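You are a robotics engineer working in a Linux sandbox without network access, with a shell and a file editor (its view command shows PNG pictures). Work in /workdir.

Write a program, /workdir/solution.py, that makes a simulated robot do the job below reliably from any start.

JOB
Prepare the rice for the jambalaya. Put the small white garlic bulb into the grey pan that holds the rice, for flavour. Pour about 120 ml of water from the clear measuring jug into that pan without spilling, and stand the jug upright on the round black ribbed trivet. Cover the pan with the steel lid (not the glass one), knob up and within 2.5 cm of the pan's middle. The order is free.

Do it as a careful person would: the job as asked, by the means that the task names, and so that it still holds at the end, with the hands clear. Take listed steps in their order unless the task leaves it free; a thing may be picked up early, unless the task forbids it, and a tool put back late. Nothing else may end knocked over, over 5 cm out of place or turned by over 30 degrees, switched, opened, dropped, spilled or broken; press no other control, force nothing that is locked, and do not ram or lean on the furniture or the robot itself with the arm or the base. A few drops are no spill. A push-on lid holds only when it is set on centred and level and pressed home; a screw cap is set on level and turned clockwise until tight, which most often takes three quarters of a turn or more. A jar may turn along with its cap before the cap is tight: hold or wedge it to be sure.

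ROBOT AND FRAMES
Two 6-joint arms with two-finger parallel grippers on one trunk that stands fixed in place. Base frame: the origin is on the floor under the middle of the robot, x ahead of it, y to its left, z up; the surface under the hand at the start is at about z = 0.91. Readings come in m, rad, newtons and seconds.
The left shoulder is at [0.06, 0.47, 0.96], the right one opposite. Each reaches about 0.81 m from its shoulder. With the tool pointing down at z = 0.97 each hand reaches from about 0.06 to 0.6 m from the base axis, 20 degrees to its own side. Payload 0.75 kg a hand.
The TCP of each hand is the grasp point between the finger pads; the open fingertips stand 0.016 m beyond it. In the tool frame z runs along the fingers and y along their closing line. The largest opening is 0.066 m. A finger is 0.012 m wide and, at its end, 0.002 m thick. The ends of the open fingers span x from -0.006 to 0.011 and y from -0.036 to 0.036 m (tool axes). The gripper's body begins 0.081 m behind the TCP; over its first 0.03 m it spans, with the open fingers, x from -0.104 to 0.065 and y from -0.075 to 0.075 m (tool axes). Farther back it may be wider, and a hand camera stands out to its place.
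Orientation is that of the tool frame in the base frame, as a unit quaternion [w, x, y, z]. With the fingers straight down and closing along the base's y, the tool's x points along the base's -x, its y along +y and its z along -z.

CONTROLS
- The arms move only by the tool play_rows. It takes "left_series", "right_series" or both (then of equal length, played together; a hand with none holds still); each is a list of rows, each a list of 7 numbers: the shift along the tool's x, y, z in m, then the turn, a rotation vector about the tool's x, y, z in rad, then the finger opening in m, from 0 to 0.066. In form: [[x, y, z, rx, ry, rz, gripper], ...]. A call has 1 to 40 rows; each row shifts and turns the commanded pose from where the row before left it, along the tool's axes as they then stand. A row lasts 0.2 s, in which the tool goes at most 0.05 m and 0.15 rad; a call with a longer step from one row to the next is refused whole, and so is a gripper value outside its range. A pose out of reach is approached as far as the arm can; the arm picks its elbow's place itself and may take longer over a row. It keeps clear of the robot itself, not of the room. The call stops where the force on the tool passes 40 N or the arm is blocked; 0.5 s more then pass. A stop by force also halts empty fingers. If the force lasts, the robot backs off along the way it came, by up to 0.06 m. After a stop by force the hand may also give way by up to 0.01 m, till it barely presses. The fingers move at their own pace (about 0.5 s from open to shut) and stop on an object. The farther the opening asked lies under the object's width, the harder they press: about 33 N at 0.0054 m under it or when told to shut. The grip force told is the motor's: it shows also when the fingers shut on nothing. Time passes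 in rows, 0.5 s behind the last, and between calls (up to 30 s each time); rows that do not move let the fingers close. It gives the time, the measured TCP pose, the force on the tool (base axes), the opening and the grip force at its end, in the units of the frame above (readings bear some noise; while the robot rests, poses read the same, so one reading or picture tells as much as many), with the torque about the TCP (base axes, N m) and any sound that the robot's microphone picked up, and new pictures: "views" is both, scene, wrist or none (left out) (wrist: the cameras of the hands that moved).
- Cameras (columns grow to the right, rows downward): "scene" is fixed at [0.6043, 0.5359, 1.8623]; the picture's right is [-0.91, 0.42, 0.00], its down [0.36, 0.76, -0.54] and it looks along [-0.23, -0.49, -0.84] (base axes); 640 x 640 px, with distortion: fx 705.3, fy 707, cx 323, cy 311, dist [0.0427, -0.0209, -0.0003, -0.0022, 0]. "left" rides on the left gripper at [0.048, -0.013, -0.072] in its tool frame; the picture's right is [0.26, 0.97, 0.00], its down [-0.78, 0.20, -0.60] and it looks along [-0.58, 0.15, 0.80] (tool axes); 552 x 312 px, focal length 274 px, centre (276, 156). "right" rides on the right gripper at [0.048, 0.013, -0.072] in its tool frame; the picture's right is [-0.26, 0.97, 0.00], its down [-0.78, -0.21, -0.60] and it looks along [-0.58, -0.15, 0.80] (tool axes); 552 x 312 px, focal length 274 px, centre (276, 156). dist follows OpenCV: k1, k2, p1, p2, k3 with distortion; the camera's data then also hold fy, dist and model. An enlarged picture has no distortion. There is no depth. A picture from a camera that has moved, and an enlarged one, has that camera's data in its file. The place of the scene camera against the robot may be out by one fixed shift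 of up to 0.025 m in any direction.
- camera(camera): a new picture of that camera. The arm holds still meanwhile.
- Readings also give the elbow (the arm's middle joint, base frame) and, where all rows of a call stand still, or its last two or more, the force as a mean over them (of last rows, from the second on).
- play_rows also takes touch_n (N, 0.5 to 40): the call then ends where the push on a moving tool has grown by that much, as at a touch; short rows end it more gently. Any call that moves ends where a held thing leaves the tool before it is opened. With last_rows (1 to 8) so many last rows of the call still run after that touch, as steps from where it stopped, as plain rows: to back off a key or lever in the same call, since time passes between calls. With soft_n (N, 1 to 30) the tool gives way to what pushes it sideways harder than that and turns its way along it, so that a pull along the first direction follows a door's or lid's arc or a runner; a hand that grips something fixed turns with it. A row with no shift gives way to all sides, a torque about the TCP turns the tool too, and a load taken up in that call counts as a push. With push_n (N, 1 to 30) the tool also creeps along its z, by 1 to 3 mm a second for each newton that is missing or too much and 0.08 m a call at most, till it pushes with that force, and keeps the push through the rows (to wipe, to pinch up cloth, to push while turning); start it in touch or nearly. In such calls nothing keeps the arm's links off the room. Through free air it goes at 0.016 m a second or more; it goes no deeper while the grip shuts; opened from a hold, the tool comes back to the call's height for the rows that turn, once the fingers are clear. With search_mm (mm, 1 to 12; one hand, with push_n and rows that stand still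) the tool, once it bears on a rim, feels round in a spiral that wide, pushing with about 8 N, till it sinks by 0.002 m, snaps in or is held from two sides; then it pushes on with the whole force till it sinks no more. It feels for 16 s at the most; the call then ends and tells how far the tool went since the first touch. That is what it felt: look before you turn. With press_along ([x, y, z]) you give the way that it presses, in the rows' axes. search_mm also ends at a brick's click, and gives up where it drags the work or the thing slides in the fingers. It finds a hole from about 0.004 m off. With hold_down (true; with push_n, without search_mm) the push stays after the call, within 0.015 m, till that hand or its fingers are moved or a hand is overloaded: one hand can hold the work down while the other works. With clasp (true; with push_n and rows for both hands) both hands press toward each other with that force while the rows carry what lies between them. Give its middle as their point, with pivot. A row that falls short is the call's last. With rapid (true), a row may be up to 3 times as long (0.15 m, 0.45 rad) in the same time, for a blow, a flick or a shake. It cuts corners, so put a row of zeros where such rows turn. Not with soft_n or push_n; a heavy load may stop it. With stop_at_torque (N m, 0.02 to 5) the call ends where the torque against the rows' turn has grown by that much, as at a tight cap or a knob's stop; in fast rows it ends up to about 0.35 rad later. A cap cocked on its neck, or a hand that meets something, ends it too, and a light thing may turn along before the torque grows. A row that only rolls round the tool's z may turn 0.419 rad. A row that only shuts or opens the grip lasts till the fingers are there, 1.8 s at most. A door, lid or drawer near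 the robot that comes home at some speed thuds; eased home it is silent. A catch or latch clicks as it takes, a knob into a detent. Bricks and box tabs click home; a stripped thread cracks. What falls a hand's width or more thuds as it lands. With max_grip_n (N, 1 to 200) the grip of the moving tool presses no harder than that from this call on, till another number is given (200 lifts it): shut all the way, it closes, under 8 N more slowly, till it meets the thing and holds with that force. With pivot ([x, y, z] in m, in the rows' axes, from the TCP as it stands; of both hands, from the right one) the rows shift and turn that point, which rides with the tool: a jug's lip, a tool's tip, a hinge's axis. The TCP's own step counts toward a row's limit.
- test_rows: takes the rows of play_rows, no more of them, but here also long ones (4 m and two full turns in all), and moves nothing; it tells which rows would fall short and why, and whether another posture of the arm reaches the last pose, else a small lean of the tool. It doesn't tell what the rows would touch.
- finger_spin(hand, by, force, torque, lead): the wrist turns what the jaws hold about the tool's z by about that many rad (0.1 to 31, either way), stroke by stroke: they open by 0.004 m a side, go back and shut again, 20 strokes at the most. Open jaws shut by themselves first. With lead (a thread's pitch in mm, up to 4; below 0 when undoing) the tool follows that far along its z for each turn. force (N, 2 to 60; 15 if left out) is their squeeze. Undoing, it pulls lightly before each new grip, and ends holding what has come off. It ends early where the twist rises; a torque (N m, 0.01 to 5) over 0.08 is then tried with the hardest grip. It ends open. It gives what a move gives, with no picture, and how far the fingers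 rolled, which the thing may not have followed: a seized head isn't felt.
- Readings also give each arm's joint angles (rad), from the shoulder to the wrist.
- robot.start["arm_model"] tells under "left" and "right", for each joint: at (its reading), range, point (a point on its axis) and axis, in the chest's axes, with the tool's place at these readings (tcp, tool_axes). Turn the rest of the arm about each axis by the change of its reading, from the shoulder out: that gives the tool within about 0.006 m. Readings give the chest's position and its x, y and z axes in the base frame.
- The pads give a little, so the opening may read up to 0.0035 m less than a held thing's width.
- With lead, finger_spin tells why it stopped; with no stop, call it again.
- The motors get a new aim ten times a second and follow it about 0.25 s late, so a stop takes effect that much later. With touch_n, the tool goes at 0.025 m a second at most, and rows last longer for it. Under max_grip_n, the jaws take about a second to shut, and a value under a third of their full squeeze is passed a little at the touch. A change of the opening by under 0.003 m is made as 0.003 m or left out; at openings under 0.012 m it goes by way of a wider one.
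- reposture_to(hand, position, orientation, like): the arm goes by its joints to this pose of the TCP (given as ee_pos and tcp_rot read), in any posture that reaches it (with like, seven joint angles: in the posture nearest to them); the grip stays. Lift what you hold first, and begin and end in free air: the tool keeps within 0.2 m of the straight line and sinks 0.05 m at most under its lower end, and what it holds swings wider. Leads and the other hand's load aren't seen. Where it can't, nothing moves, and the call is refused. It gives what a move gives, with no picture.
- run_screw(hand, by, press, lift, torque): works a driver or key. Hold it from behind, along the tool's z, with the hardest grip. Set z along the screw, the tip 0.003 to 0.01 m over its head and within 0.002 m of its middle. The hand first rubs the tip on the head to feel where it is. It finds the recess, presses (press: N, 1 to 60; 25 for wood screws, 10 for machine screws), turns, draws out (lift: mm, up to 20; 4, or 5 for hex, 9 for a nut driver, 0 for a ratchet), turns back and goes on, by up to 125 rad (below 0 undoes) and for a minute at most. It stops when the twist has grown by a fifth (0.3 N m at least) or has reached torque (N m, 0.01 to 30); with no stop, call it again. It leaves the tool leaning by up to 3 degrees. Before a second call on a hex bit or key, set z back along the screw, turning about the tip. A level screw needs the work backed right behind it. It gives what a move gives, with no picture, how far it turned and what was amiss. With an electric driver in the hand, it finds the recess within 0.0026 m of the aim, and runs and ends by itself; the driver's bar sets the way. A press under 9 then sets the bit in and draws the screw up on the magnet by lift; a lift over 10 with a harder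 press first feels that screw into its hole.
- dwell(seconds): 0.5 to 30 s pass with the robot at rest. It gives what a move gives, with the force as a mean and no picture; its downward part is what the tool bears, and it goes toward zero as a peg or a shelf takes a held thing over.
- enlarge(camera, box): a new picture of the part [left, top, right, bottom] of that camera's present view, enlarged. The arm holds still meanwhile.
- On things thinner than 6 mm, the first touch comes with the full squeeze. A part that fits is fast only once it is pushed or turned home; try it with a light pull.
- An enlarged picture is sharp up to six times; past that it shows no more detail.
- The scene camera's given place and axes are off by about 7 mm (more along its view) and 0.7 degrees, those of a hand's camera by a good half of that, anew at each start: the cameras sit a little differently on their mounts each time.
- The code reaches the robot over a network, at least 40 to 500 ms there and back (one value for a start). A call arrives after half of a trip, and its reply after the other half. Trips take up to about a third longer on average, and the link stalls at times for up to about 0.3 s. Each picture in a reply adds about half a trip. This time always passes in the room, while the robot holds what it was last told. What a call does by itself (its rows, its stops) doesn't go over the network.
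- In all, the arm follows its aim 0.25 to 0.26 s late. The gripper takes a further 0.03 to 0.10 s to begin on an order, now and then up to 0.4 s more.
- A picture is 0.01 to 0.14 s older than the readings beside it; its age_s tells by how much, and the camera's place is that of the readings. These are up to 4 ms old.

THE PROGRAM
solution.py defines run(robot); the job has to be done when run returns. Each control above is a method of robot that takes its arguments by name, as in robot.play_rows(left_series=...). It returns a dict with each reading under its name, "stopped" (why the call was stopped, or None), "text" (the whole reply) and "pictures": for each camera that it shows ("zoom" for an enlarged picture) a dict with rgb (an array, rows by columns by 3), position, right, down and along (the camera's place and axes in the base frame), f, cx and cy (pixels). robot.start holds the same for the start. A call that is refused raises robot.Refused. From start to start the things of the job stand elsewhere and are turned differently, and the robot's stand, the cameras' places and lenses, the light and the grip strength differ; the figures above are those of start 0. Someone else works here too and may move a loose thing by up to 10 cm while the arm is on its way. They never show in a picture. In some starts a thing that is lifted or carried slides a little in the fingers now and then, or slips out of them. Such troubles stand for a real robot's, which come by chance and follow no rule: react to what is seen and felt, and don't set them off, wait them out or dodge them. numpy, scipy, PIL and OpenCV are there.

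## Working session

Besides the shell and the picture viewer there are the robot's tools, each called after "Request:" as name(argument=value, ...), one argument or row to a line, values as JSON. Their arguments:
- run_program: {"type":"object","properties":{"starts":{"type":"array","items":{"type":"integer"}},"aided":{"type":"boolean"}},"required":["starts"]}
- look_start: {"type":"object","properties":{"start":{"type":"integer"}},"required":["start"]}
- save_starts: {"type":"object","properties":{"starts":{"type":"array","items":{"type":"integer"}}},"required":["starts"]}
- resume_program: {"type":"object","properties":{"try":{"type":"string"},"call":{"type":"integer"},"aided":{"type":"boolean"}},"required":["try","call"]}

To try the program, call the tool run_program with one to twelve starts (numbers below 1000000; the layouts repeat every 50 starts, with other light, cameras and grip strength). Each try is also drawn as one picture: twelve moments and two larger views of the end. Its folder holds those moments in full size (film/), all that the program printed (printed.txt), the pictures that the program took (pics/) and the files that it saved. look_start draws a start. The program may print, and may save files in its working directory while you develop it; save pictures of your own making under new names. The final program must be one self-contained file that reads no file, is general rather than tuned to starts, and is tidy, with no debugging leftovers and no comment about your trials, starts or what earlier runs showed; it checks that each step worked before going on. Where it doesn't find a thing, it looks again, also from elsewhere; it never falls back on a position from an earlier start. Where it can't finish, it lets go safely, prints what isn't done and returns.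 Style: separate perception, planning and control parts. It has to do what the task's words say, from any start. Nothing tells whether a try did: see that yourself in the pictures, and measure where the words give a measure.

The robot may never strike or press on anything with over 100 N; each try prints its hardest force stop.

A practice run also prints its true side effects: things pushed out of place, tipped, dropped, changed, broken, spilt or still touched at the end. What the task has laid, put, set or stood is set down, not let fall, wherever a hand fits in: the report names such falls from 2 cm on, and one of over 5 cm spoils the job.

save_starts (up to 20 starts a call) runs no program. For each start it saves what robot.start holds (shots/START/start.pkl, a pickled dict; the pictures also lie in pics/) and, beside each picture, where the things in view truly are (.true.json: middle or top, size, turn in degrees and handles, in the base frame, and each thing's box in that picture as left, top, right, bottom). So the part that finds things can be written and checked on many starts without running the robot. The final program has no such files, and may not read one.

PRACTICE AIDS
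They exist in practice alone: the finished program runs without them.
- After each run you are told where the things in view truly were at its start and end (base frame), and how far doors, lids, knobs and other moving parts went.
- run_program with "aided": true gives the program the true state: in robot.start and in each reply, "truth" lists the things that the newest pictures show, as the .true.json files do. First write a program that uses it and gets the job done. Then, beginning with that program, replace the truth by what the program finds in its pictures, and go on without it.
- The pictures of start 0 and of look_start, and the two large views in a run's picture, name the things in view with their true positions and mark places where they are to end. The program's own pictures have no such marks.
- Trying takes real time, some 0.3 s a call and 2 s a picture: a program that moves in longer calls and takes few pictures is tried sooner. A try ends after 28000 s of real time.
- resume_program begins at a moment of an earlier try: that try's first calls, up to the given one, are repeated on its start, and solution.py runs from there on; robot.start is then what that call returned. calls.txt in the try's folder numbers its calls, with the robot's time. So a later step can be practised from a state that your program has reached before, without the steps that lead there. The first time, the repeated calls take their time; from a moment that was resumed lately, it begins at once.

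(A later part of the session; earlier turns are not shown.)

View /workdir/pics/a.png

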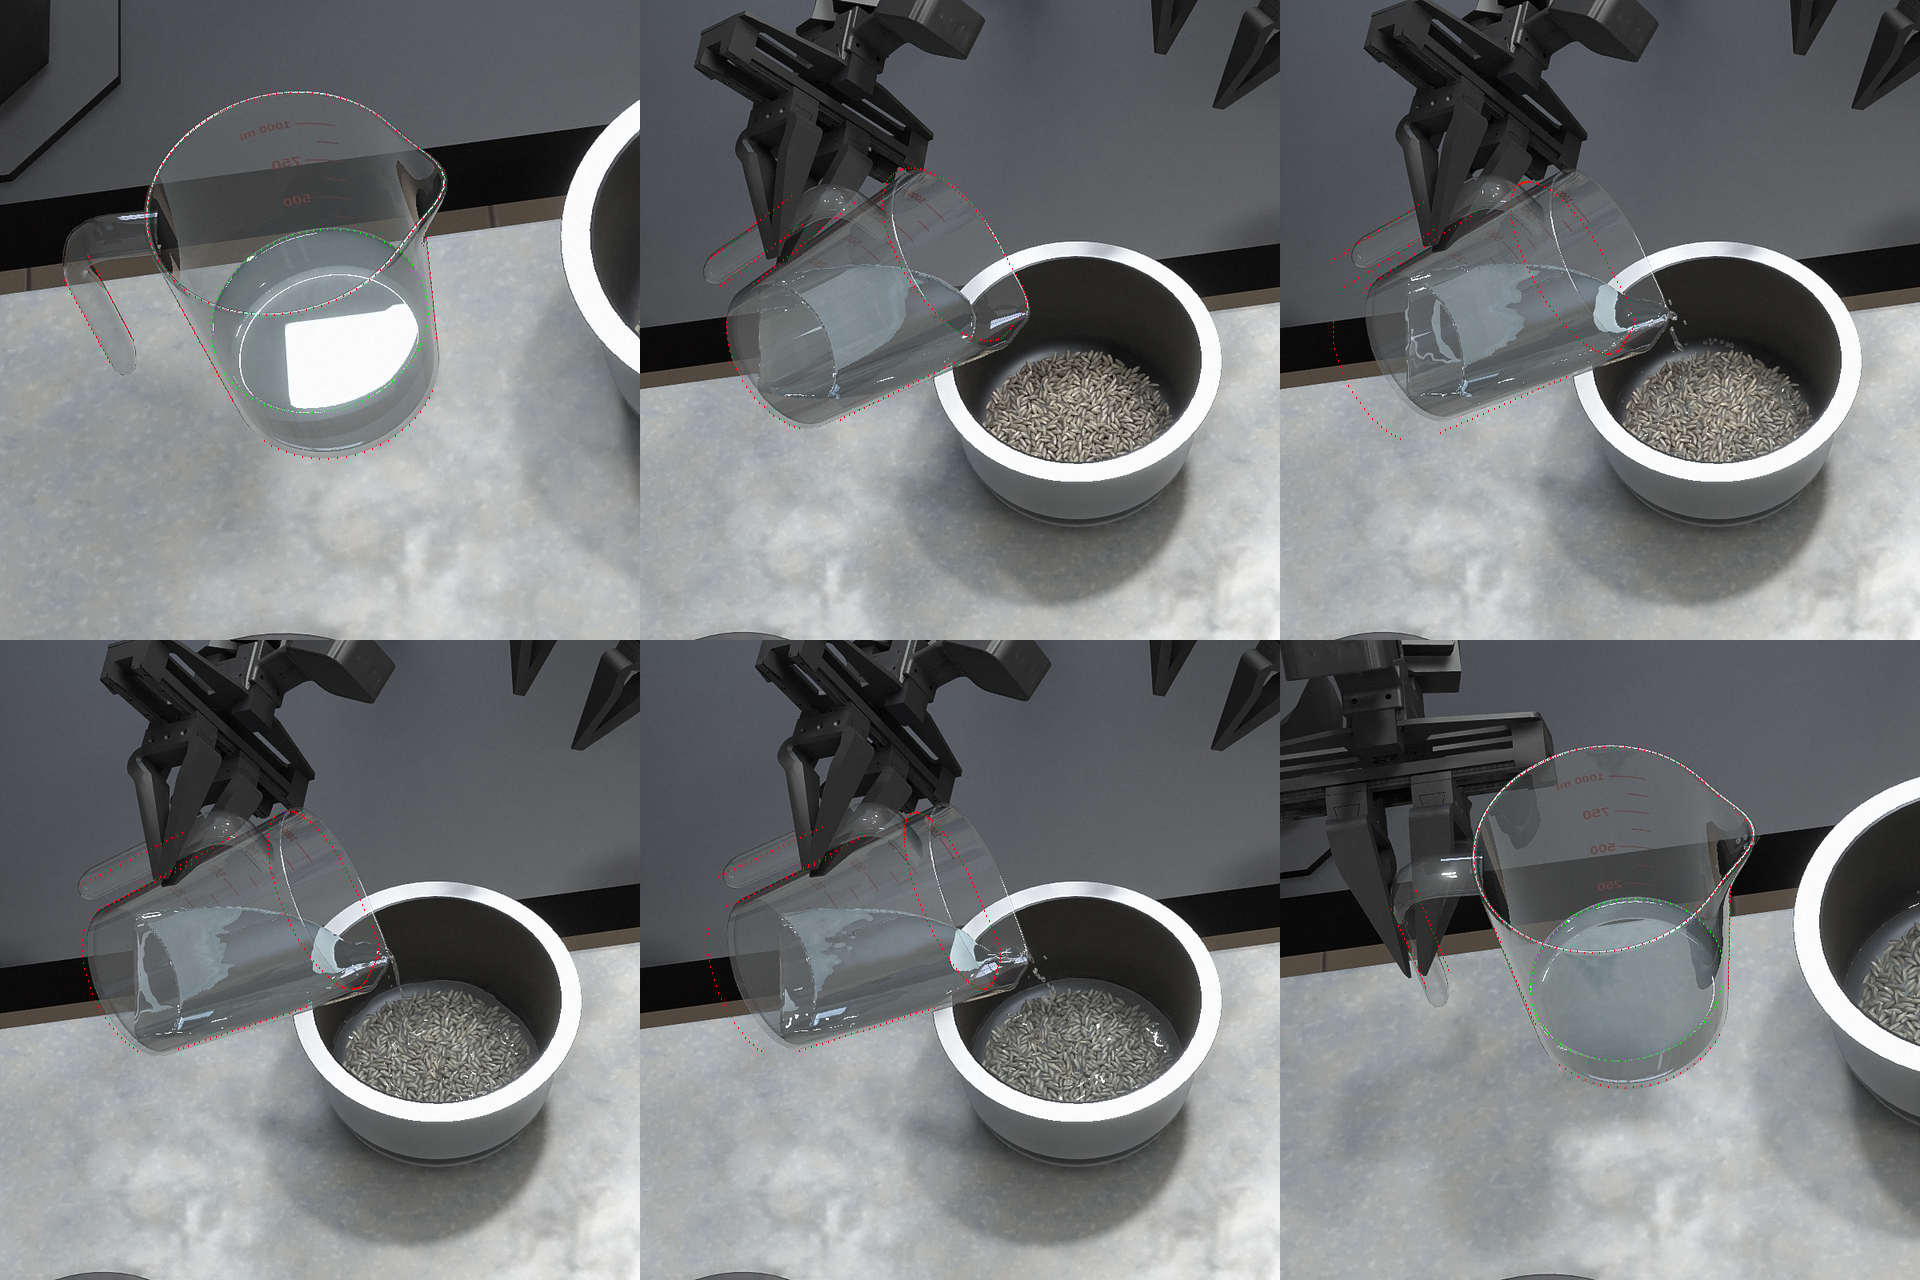

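```bash
cd /workdir; ls; ls src dev runs; cat src/p0_head.py src/p1_engine.py
```

```text
dev
pics
runs
shots
solution.py
src
start0
tab.py
tab2.py
dev:
base0.py
cap.py
e1.py
e2.py
e3.py
e4.py
e5.py
e6.py
e7.py
e8.py
fing.py
fing2.py
hand.py
jugfit.py
lay.py
lib.py
mont.py
objfit.py
pnp.py
t.py
wide.py

runs:
004_start0
005_start0
006_start51
007_start10
007_start2
007_start24
007_start33
007_start6
007_start7
008_start54
009_start4
010_start4
011_start3
011_start9
012_start21
012_start3

src:
p0_head.py
p1_engine.py
p2_shapes.py
p3_find.py
"""Prepare the rice: water and garlic into the pan, jug onto the trivet, steel lid on the pan.

The file has four parts: perception (outline models fitted to pictures), planning (arm
kinematics and choice of poses), control (motion of one arm) and the job itself.
Lengths are in metres, angles in radians and volumes in millilitres.
"""
from dataclasses import dataclass
from functools import lru_cache

import cv2
import numpy as np
from scipy.spatial.transform import Rotation

COUNTER = 0.91
UP = np.array([0.0, 0.0, 1.0])
rad = np.radians


class Trouble(Exception):
    """A step cannot be carried on."""


def unit(vector):
    return np.asarray(vector, float) / np.linalg.norm(vector)


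def turn(rotvec):
    return cv2.Rodrigues(np.asarray(rotvec, float))[0]


def rotvec_of(rotation):
    return Rotation.from_matrix(rotation).as_rotvec()


def yawed(angle):
    return turn(UP * angle)


def level_direction(angle):
    return np.array([np.cos(angle), np.sin(angle), 0.0])


def bearing(vector):
    return np.arctan2(vector[1], vector[0])


def wrapped(angle):
    return (angle + np.pi) % (2 * np.pi) - np.pi


def level_distance(a, b):
    return np.hypot(a[0] - b[0], a[1] - b[1])


@dataclass(frozen=True)
class Pose:
    """A place and an orientation; calling it takes points from its frame to the outer one."""
    at: np.ndarray
    axes: np.ndarray

    def __call__(self, points):
        return np.asarray(points) @ self.axes.T + self.at

    def __matmul__(self, other):
        return Pose(self(other.at), self.axes @ other.axes)

    def inverse(self):
        return Pose(-self.axes.T @ self.at, self.axes.T)

    def shifted(self, shift):
        return Pose(self.at + shift, self.axes)

    def advanced(self, distance):
        return self.shifted(self.axes[:, 2] * distance)

    def turned(self, rotation, pivot):
        return Pose(pivot + rotation @ (self.at - pivot), rotation @ self.axes)

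    def towards(self, other, share):
        swing = rotvec_of(other.axes @ self.axes.T)
        return Pose(self.at + share * (other.at - self.at), turn(share * swing) @ self.axes)

    def gap_to(self, other):
        """Distance and angle to another pose."""
        return np.linalg.norm(other.at - self.at), np.linalg.norm(rotvec_of(other.axes @ self.axes.T))

    @property
    def yaw(self):
        return bearing(self.axes[:, 0])

    @property
    def tilt(self):
        return np.arccos(np.clip(self.axes[2, 2], -1, 1))


# ======================================================================================
# Perception: pictures and outline fitting
# ======================================================================================

GROUP = 4  # neighbouring outline points that are judged together


class View:
    """One picture, with the camera that took it."""

    def __init__(self, picture, camera=None):
        self.rgb = picture["rgb"].astype(np.float32)
        self.height, self.width = self.rgb.shape[:2]
        self.camera = camera or self.reported_camera(picture)
        self.focal = np.array([picture["f"], picture.get("fy", picture["f"])])
        self.centre = np.array([picture["cx"], picture["cy"]]) - 0.5
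        self.distortion = picture.get("dist")
        self.usable = np.zeros((self.height, self.width), np.float32)
        self.usable[3:-3, 3:-3] = 1
        grey = self.rgb.mean(axis=2)
        red, green, blue = np.moveaxis(self.rgb, 2, 0)
        self.layers = {"light": np.log(grey + 25),
                       "teal": (0.75 * green + 0.25 * blue - red) / (grey + 40),
                       "warm": (red - blue) / (grey + 40)}
        self.slopes = {}

    @staticmethod
    def reported_camera(picture):
        axes = np.column_stack([picture["right"], picture["down"], picture["along"]])
        return Pose(np.array(picture["position"], float), Rotation.from_matrix(axes).as_matrix())

    def project(self, points):
        local = (points - self.camera.at) @ self.camera.axes
        flat = local[..., :2] / np.maximum(local[..., 2:], 1e-3)
        if self.distortion is not None:
            k1, k2, p1, p2, k3 = self.distortion
            x, y = np.moveaxis(np.clip(flat, -1.2, 1.2), -1, 0)
            r2 = x * x + y * y
            gain = r2 * (k1 + r2 * (k2 + r2 * k3))
            flat = flat + np.stack([x * gain + 2 * p1 * x * y + p2 * (r2 + 2 * x * x),
                                    y * gain + 2 * p2 * x * y + p1 * (r2 + 2 * y * y)], axis=-1)
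        return flat * self.focal + self.centre

    def pixels_per_metre(self, point):
        return self.focal[0] / max((point - self.camera.at) @ self.camera.axes[:, 2], 0.02)

    @staticmethod
    def sample(image, pixels):
        rows = pixels.reshape(-1, pixels.shape[-2], 2).astype(np.float32)
        parts = [cv2.remap(image, rows[i:i + 30000], None, cv2.INTER_LINEAR) for i in range(0, len(rows), 30000)]
        return np.concatenate(parts).reshape(pixels.shape[:-1] + image.shape[2:])

    def shows(self, pixels):
        return self.sample(self.usable, pixels) > 0.99

    def frames(self, points, margin):
        """Which points lie in the picture or within a margin around it."""
        pixels, size = self.project(points), np.array([self.width, self.height])
        return (np.abs(pixels - size / 2) < size / 2 + margin).all(axis=-1)

    def hide(self, points):
        """Ignore the part of the picture that a convex body covers."""
        ahead = points[(points - self.camera.at) @ self.camera.axes[:, 2] > 0.01]
        if len(ahead) > 2:
            hull = cv2.convexHull(np.clip(self.project(ahead), -5000, 5000).round().astype(np.int32))
            cv2.fillConvexPoly(self.usable, hull, 0)
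            cv2.polylines(self.usable, [hull], True, 0, 7)

    def slope(self, layer, blur, pixels, normals):
        """First and second derivative of a layer across an outline, in units of the blur."""
        if (layer, blur) not in self.slopes:
            smooth = cv2.GaussianBlur(self.layers[layer], (0, 0), blur)
            dy, dx = np.gradient(smooth)
            xx = cv2.Sobel(smooth, -1, 2, 0, ksize=1)
            yy = cv2.Sobel(smooth, -1, 0, 2, ksize=1)
            self.slopes[layer, blur] = (np.dstack([dx, dy]) * (2.5 * blur),
                                        np.dstack([xx, np.gradient(dx, axis=0), yy]) * (2.5 * blur ** 2))
        first, second = (self.sample(image, pixels) for image in self.slopes[layer, blur])
        nx, ny = normals[..., 0], normals[..., 1]
        return (first[..., 0] * nx + first[..., 1] * ny,
                second[..., 0] * nx * nx + 2 * second[..., 1] * nx * ny + second[..., 2] * ny * ny)

    def contrast(self, kind, blur, pixels, normals, pool=lambda values: values):
        """How well the picture shows an edge of this kind; 1 is just distinct."""
        step, bend = map(pool, self.slope("light", blur, pixels, normals))
        if kind == "dark inside":
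            return np.maximum(step, 0) / 0.2
        if kind == "step":
            return np.abs(step) / 0.06
        if kind == "glint":
            return np.maximum(-bend, 0) / 0.03
        if kind == "glass":
            return np.hypot(step, bend) / 0.03
        if kind == "water":
            fading = -pool(self.slope("teal", blur, pixels, normals)[0])
            return np.maximum(fading / 0.02 + np.minimum(np.abs(step), 0.15) / 0.15, 0)
        fading = -pool(self.slope("warm", blur, pixels, normals)[0])
        return np.maximum(fading / 0.03 + np.minimum(np.abs(step), 0.3) / 0.2, 0)


def clarity(contrast):
    return contrast ** 2 / (1 + contrast ** 2)


def outward(pixels):
    """Normals of a pictured curve; they point out of a circle that runs anticlockwise seen from above."""
    tangent = np.gradient(pixels, axis=-2)
    tangent /= np.linalg.norm(tangent, axis=-1, keepdims=True) + 1e-9
    return np.stack([-tangent[..., 1], tangent[..., 0]], axis=-1)


def match(view, curves, shifts, blur, stride=GROUP):
    """Mean clarity of an outline, given as (kind, points) pairs, at each of many shifts."""
    total, shown, count = 0, 0, 0
    for kind, points in curves:
        pixels = view.project(points[::stride].astype(np.float32) + shifts[:, None].astype(np.float32))
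        visible = view.shows(pixels)
        total = total + (clarity(view.contrast(kind, blur, pixels, outward(pixels))) * visible).sum(axis=1)
        shown = shown + visible.sum(axis=1)
        count += pixels.shape[1]
    return total / np.maximum(shown, 0.6 * count)


def peaks(shifts, scores, apart, count):
    """The best shifts that lie apart from each other."""
    scores, found = scores.copy(), []
    for _ in range(min(count, len(scores))):
        best = np.argmax(scores)
        if scores[best] > 0:
            found.append(shifts[best])
        scores[np.linalg.norm(shifts - shifts[best], axis=1) < apart] = 0
    return found


def nearest_edges(view, kind, pixels, normals, reach, blur):
    """For each group of outline points: how far across it the best edge lies, and its clarity."""
    across = np.arange(-np.ceil(2 * reach + 1), np.ceil(2 * reach + 1) + 0.1, 0.5 * blur)
    probes = pixels[:, None] + normals[:, None] * across[:, None]

    def pool(values):
        return values.reshape(-1, GROUP, len(across)).mean(axis=1)

    contrast = view.contrast(kind, blur, probes, normals[:, None], pool)
    visible = pool(view.shows(probes)) == 1
    left, middle, right = contrast[:, :-2], contrast[:, 1:-1], contrast[:, 2:]
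    summit = (middle > left) & (middle >= right) & visible[:, 1:-1]
    merit = summit * middle / (2 + middle) * np.exp(-0.5 * (across[1:-1] / reach) ** 2)
    chosen = np.arange(len(merit)), merit.argmax(axis=1)
    left, middle, right = left[chosen], middle[chosen], right[chosen]
    fine = np.clip(0.5 * (right - left) / np.maximum(2 * middle - left - right, 1e-9), -0.5, 0.5)
    in_sight = visible[:, len(across) // 2]
    return across[1:-1][chosen[1]] + fine * 0.5 * blur, clarity(middle) * summit[chosen] * in_sight, in_sight


@dataclass
class Sighting:
    pose: Pose
    support: float  # the share of the visible outline that lies on clear edges
    shown: float  # the share of the outline that is in the picture
    doubt: np.ndarray  # standard deviations of the shift and of the turn

    @property
    def merit(self):
        return self.support * min(1.0, self.shown / 0.6)


def fit_outline(view, curves, pose, spread, reach, slack=1.0):
    """Shift and turn a rigid outline, given in its own frame, until it lies on edges of the picture.

    spread tells how far it is expected from pose (three shifts, three turns), reach how many
    pixels off it may begin, and slack how many it may stay off for want of a perfect model.
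    """
    points = np.concatenate([curve for _, curve in curves])
    ends = np.cumsum([len(curve) for _, curve in curves])[:-1]
    pivot, spread, offset = pose(points.mean(axis=0)), np.asarray(spread, float), np.zeros(6)

    def placed(offset):
        return pose.turned(turn(offset[3:] * spread[3:]), pivot).shifted(offset[:3] * spread[:3])

    for width in [*np.geomspace(max(reach, 1.5 * slack), 1.5 * slack, 6), 1.5 * slack]:
        pixels = view.project(placed(offset)(points))
        parts = np.split(pixels, ends)
        normals = [outward(part) for part in parts]
        edges = [nearest_edges(view, kind, part, normal, width, 2.0 if width > 4 else 1.0)
                 for (kind, _), part, normal in zip(curves, parts, normals)]
        gaps, weights, seen = (np.concatenate(part) for part in zip(*edges))
        moves = np.stack([view.project(placed(offset + 0.01 * axis)(points)) - pixels for axis in np.eye(6)])
        jacobian = (moves * np.concatenate(normals)).sum(axis=2).reshape(6, -1, GROUP).mean(axis=2).T / 0.01
        step, noise = np.zeros(6), 0.6 * width
        for _ in range(5):
            trust = weights / (1 + ((gaps - jacobian @ step) / noise) ** 2) ** 2 / noise ** 2
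            information = jacobian.T @ (jacobian * trust[:, None]) + np.eye(6)
            step = np.linalg.solve(information, jacobian.T @ (trust * gaps) - offset)
        offset += step
    support = (weights * (np.abs(gaps) < 1.5 * slack)).sum() / max(seen.sum(), 1)
    return Sighting(placed(offset), support, seen.mean(), np.sqrt(np.diag(np.linalg.inv(information))) * spread)
```

```bash
cd /workdir; cat src/p2_shapes.py src/p3_find.py
```

```text
# ======================================================================================
# Perception: the things of the job
# ======================================================================================
# Each outline is given in the thing's own frame (origin under its middle, z up) as seen
# from an eye in that frame. The jug's x points from its axis to its handle.

PAN_HEIGHT, PAN_MOUTH, PAN_FLANGE, PAN_FLOOR = 0.104, 0.0828, 0.0965, 0.007
LID_RADIUS, LID_EDGE, KNOB_RADIUS, KNOB_MIDDLE = 0.091, 0.0088, 0.0186, 0.049
TRIVET_RADIUS, TRIVET_HEIGHT = 0.09, 0.018
GARLIC_RADIUS, GARLIC_WAIST = 0.0268, 0.018
JUG_HEIGHT, JUG_FLOOR = 0.1445, 0.002
JUG_LIP = np.array([-0.071, 0.0, JUG_HEIGHT])
JUG_MARKS = np.array([JUG_FLOOR, 0.0186, 0.0348, 0.0506, 0.0656, 0.0798, 0.0938, 0.1073, 0.1203])
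ML_PER_MARK = 125


def circle(radius, height, count=192, middle=np.pi, span=2 * np.pi):
    angles = middle + span * ((np.arange(count) + 0.5) / count - 0.5)
    return np.column_stack([radius * np.cos(angles), radius * np.sin(angles), np.full(count, height)])


def line(a, b, count):
    return np.linspace(np.asarray(a, float), np.asarray(b, float), count)


def flanks(kind, eye, heights, radii):
    """The two side edges of a body of revolution."""
    slope = np.gradient(radii, heights)
    half = np.arccos(np.clip((radii + slope * (eye[2] - heights)) / np.hypot(eye[0], eye[1]), -1, 1))
    edges = []
    for side in (1, -1):
        angles = bearing(eye) + side * half
        edges.append((kind, np.column_stack([radii * np.cos(angles), radii * np.sin(angles), heights])[::side]))
    return edges


def steepness(eye, height):
    return np.arctan2(eye[2] - height, np.hypot(eye[0], eye[1]))


def pan_outline(eye):
    curves = [("dark inside", circle(PAN_MOUTH, PAN_HEIGHT)), ("step", circle(PAN_FLANGE, PAN_HEIGHT, 128))]
    if steepness(eye, 0.03) < rad(62):
        curves.append(("step", circle(0.084, 0.0303, 48, bearing(eye), 1.8)))
    return curves


def knob_outline(eye):
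    near = bearing(eye)
    curves = [("dark inside", circle(KNOB_RADIUS, 0.0525, 48, near + np.pi, np.pi))]
    if steepness(eye, 0.04) > rad(68):
        return curves + [("dark inside", circle(KNOB_RADIUS, 0.0452, 48, near, np.pi))]
    curves += [("dark inside", circle(KNOB_RADIUS, 0.0452, 16, near + side * 1.1, 0.9)) for side in (1, -1)]
    if steepness(eye, 0.04) < rad(42):
        curves += flanks("dark inside", eye, np.linspace(0.026, 0.031, 8), np.full(8, 0.0104))
    return curves


def lid_outline(eye):
    return [("step", circle(LID_RADIUS, LID_EDGE))] + knob_outline(eye)


def trivet_outline(eye):
    return [("dark inside", circle(TRIVET_RADIUS, 0.0155, 96, bearing(eye) + np.pi, np.pi)),
            ("dark inside", circle(TRIVET_RADIUS, 0.0114, 96, bearing(eye), np.pi))]


def garlic_outline(eye):
    """The edge of a squat ellipsoid, without the part where the stem sticks out."""
    size = np.array([GARLIC_RADIUS, GARLIC_RADIUS, GARLIC_WAIST + 0.001])
    sight = (eye - UP * GARLIC_WAIST) / size
    inset = 1 / max(np.linalg.norm(sight), 1.5)
    across = unit(np.cross(UP, sight + [1e-6, 0, 0]))
    axes = np.column_stack([across, np.cross(unit(sight), across), unit(sight)])
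    span = 2 * np.pi - (0.9 if steepness(eye, GARLIC_WAIST) < rad(55) else 0)
    ring = circle(np.sqrt(1 - inset ** 2), inset, 96, -np.pi / 2, span)
    return [("warm", ring @ axes.T * size + UP * GARLIC_WAIST)]


def handle_middle(height):
    return np.array([0.0928 + 0.04 * height, 0.0, height])


def jug_rim():
    rim = circle(1.0, JUG_HEIGHT, 224)
    rim[:, :2] *= (0.0592 + 0.0117 * np.exp(-(np.arctan2(rim[:, 1], -rim[:, 0]) / 0.3) ** 2))[:, None]
    return rim


def jug_body(eye):
    heights = np.linspace(0.012, 0.11, 48)
    return flanks("glass", eye, heights, 0.0508 + 0.0673 * heights) + [
        ("glass", circle(0.051, -0.0005, 48, bearing(eye), 2.0))]


def jug_handle(eye):
    across = np.cross(UP, unit((eye - handle_middle(0.08)) * [1, 1, 0]))
    size = np.array([0.0063, 0.0104, 0.0])
    edge = size ** 2 * across / np.linalg.norm(size * across)
    return [("glass", line(handle_middle(0.04), handle_middle(0.115), 40) + side * edge) for side in (1, -1)]


def jug_outline(eye):
    return [("glint", jug_rim())] + jug_body(eye) + jug_handle(eye)


def jug_without_heading(eye):
    return [("glint", circle(0.0592, JUG_HEIGHT))] + jug_body(eye)


def water_edge(level, up=UP):
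    """Where a water surface with this upward direction meets the jug's wall."""
    ring = circle(1.0, 0.0)
    dip = -(ring @ up) / up[2]
    radii = (0.0483 + 0.0673 * level) / (1 - 0.0673 * dip)
    return ring * radii[:, None] + UP * (level + radii * dip)[:, None]


def volume_at(level):
    return np.interp(level, JUG_MARKS, ML_PER_MARK * np.arange(len(JUG_MARKS)))


def level_of(volume):
    return np.interp(volume, ML_PER_MARK * np.arange(len(JUG_MARKS)), JUG_MARKS)


def finger_corners(opening, side, depth):
    """The four corners of a finger's section at this tool z."""
    back = 0.016 - depth
    inner, outer = side * (opening / 2 + 0.0004 + 0.1 * back), side * (opening / 2 + 0.0024 + 0.42 * back)
    near, far = 0.008 + 0.21 * back, -0.0016 - 0.35 * back
    return np.array([[near, outer, depth], [near, inner, depth], [far, inner, depth], [far, outer, depth]])


def finger_outline(opening):
    curves = []
    for side in (1, -1):
        tip, root = finger_corners(opening, side, 0.016), finger_corners(opening, side, -0.008)
        for a, b, count in [(root[0], tip[0], 48), (tip[1], tip[2], 16), (tip[2], root[2], 32)]:
            curves.append(("dark inside", line(a, b, count + 4)[2:-2][::side]))
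    return curves


def colour_of(view, points):
    """Median colour of those points that the picture shows."""
    pixels = view.project(points)
    visible = view.shows(pixels)
    return np.median(view.sample(view.rgb, pixels)[visible], axis=0) + 1 if visible.sum() > 5 else None


def disc(radius, height):
    return np.concatenate([circle(radius * share, height, 24) for share in (0.35, 0.7, 1.0)])


def tint(view, inside, around):
    """Colour of some points as a multiple of the colour of their surroundings."""
    inner, outer = colour_of(view, inside), colour_of(view, around)
    return np.ones(3) if inner is None or outer is None else inner / outer


def looks_like_pan(view, pose):
    return tint(view, pose(circle(0.075, PAN_HEIGHT)), pose(circle(0.09, PAN_HEIGHT))).mean() < 0.7


def looks_like_lid(view, pose):
    return tint(view, pose(disc(0.015, KNOB_MIDDLE)), pose(circle(0.05, 0.02))).mean() < 0.8


def looks_like_trivet(view, pose):
    return tint(view, pose(circle(0.086, 0.016)), pose(circle(0.115, 0.0))).mean() < 0.8


def looks_like_garlic(view, pose):
    red, green, blue = tint(view, pose(disc(0.016, 0.022)), pose(circle(0.05, 0.0)))
    return green > 0.6 and 1.02 < red / blue < 1.6 and red > 0.99 * green


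def looks_like_jug(view, pose):
    return True


@dataclass(frozen=True)
class Shape:
    name: str
    radius: float
    height: float
    outline: callable
    plausible: callable
    slack: float  # by how much the real outline may differ from this one
    least_merit: float

    def curves(self, view, pose):
        return self.outline(pose.inverse()(view.camera.at))


PAN = Shape("pan", PAN_FLANGE, PAN_HEIGHT, pan_outline, looks_like_pan, 0.0007, 0.5)
LID = Shape("lid", LID_RADIUS, 0.054, lid_outline, looks_like_lid, 0.0005, 0.5)
TRIVET = Shape("trivet", TRIVET_RADIUS, TRIVET_HEIGHT, trivet_outline, looks_like_trivet, 0.0008, 0.5)
GARLIC = Shape("garlic", 0.028, 0.051, garlic_outline, looks_like_garlic, 0.0013, 0.4)
JUG = Shape("jug", 0.06, JUG_HEIGHT, jug_outline, looks_like_jug, 0.0003, 0.5)
JUG_BODY = Shape("jug", 0.06, JUG_HEIGHT, jug_without_heading, looks_like_jug, 0.0003, 0.5)


def rough_scores(view, shape, pose, across, vertical):
    """Shifts of the pose within a flat box, spaced to suit the picture, and how well each fits."""
    middle = pose(UP * shape.height / 2)
    ray, distance = unit(middle - view.camera.at), np.linalg.norm(middle - view.camera.at)
    scale = view.focal[0] / distance
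    blur = float(np.clip(round(shape.radius * scale / 20) / 2 + 0.5, 1.5, 4.0))
    step = 1.5 * blur / scale
    side = unit(np.cross(ray, UP + [1e-3, 0, 0]))
    axes = np.array([side, np.cross(ray, side), ray])
    limits = np.array([across, across, vertical])
    steps = [step, step, min(step * distance / shape.radius, vertical / max(abs(ray[2]), 0.1))]
    ticks = [np.arange(-np.ceil(size / each), np.ceil(size / each) + 1) * each
             for size, each in zip(np.abs(axes) @ limits, steps)]
    shifts = np.stack(np.meshgrid(*ticks), axis=-1).reshape(-1, 3) @ axes
    shifts = shifts[(np.abs(shifts) <= limits).all(axis=1)]
    shifts = shifts[view.frames(middle + shifts, shape.radius * scale)]
    if not len(shifts):
        return shifts, np.zeros(0)
    curves = [(kind, pose(points)) for kind, points in shape.curves(view, pose)]
    return shifts, match(view, curves, shifts, blur)


def likely_poses(view, shape, guesses, across, vertical, count):
    """The most promising poses in boxes around one or more guesses of the same orientation."""
    rough = [rough_scores(view, shape, guess, across, vertical) for guess in guesses]
    places = np.concatenate([guess.at + shifts for guess, (shifts, _) in zip(guesses, rough)])
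    scores = np.concatenate([scores for _, scores in rough])
    return [Pose(at, guesses[0].axes) for at in peaks(places, scores, 0.4 * shape.radius, count)]


def refine(view, shape, pose, tilt, twist=1e-4, shift=0.01):
    """Fit a thing that is nearly in place; tilt and twist tell how far its orientation may be off."""
    scale = view.pixels_per_metre(pose(UP * shape.height / 2))
    slack = max(1.0, shape.slack * scale)
    spread = [shift, shift, shift, tilt, tilt, twist]
    reach = 3 + shape.radius * scale * (0.04 + 0.7 * tilt)
    first = fit_outline(view, shape.curves(view, pose), pose, spread, reach, slack)
    moved = pose.turned(np.eye(3), pose.at)
    return fit_outline(view, shape.curves(view, first.pose), first.pose, np.multiply(spread, 0.3), 2.5, slack)
```

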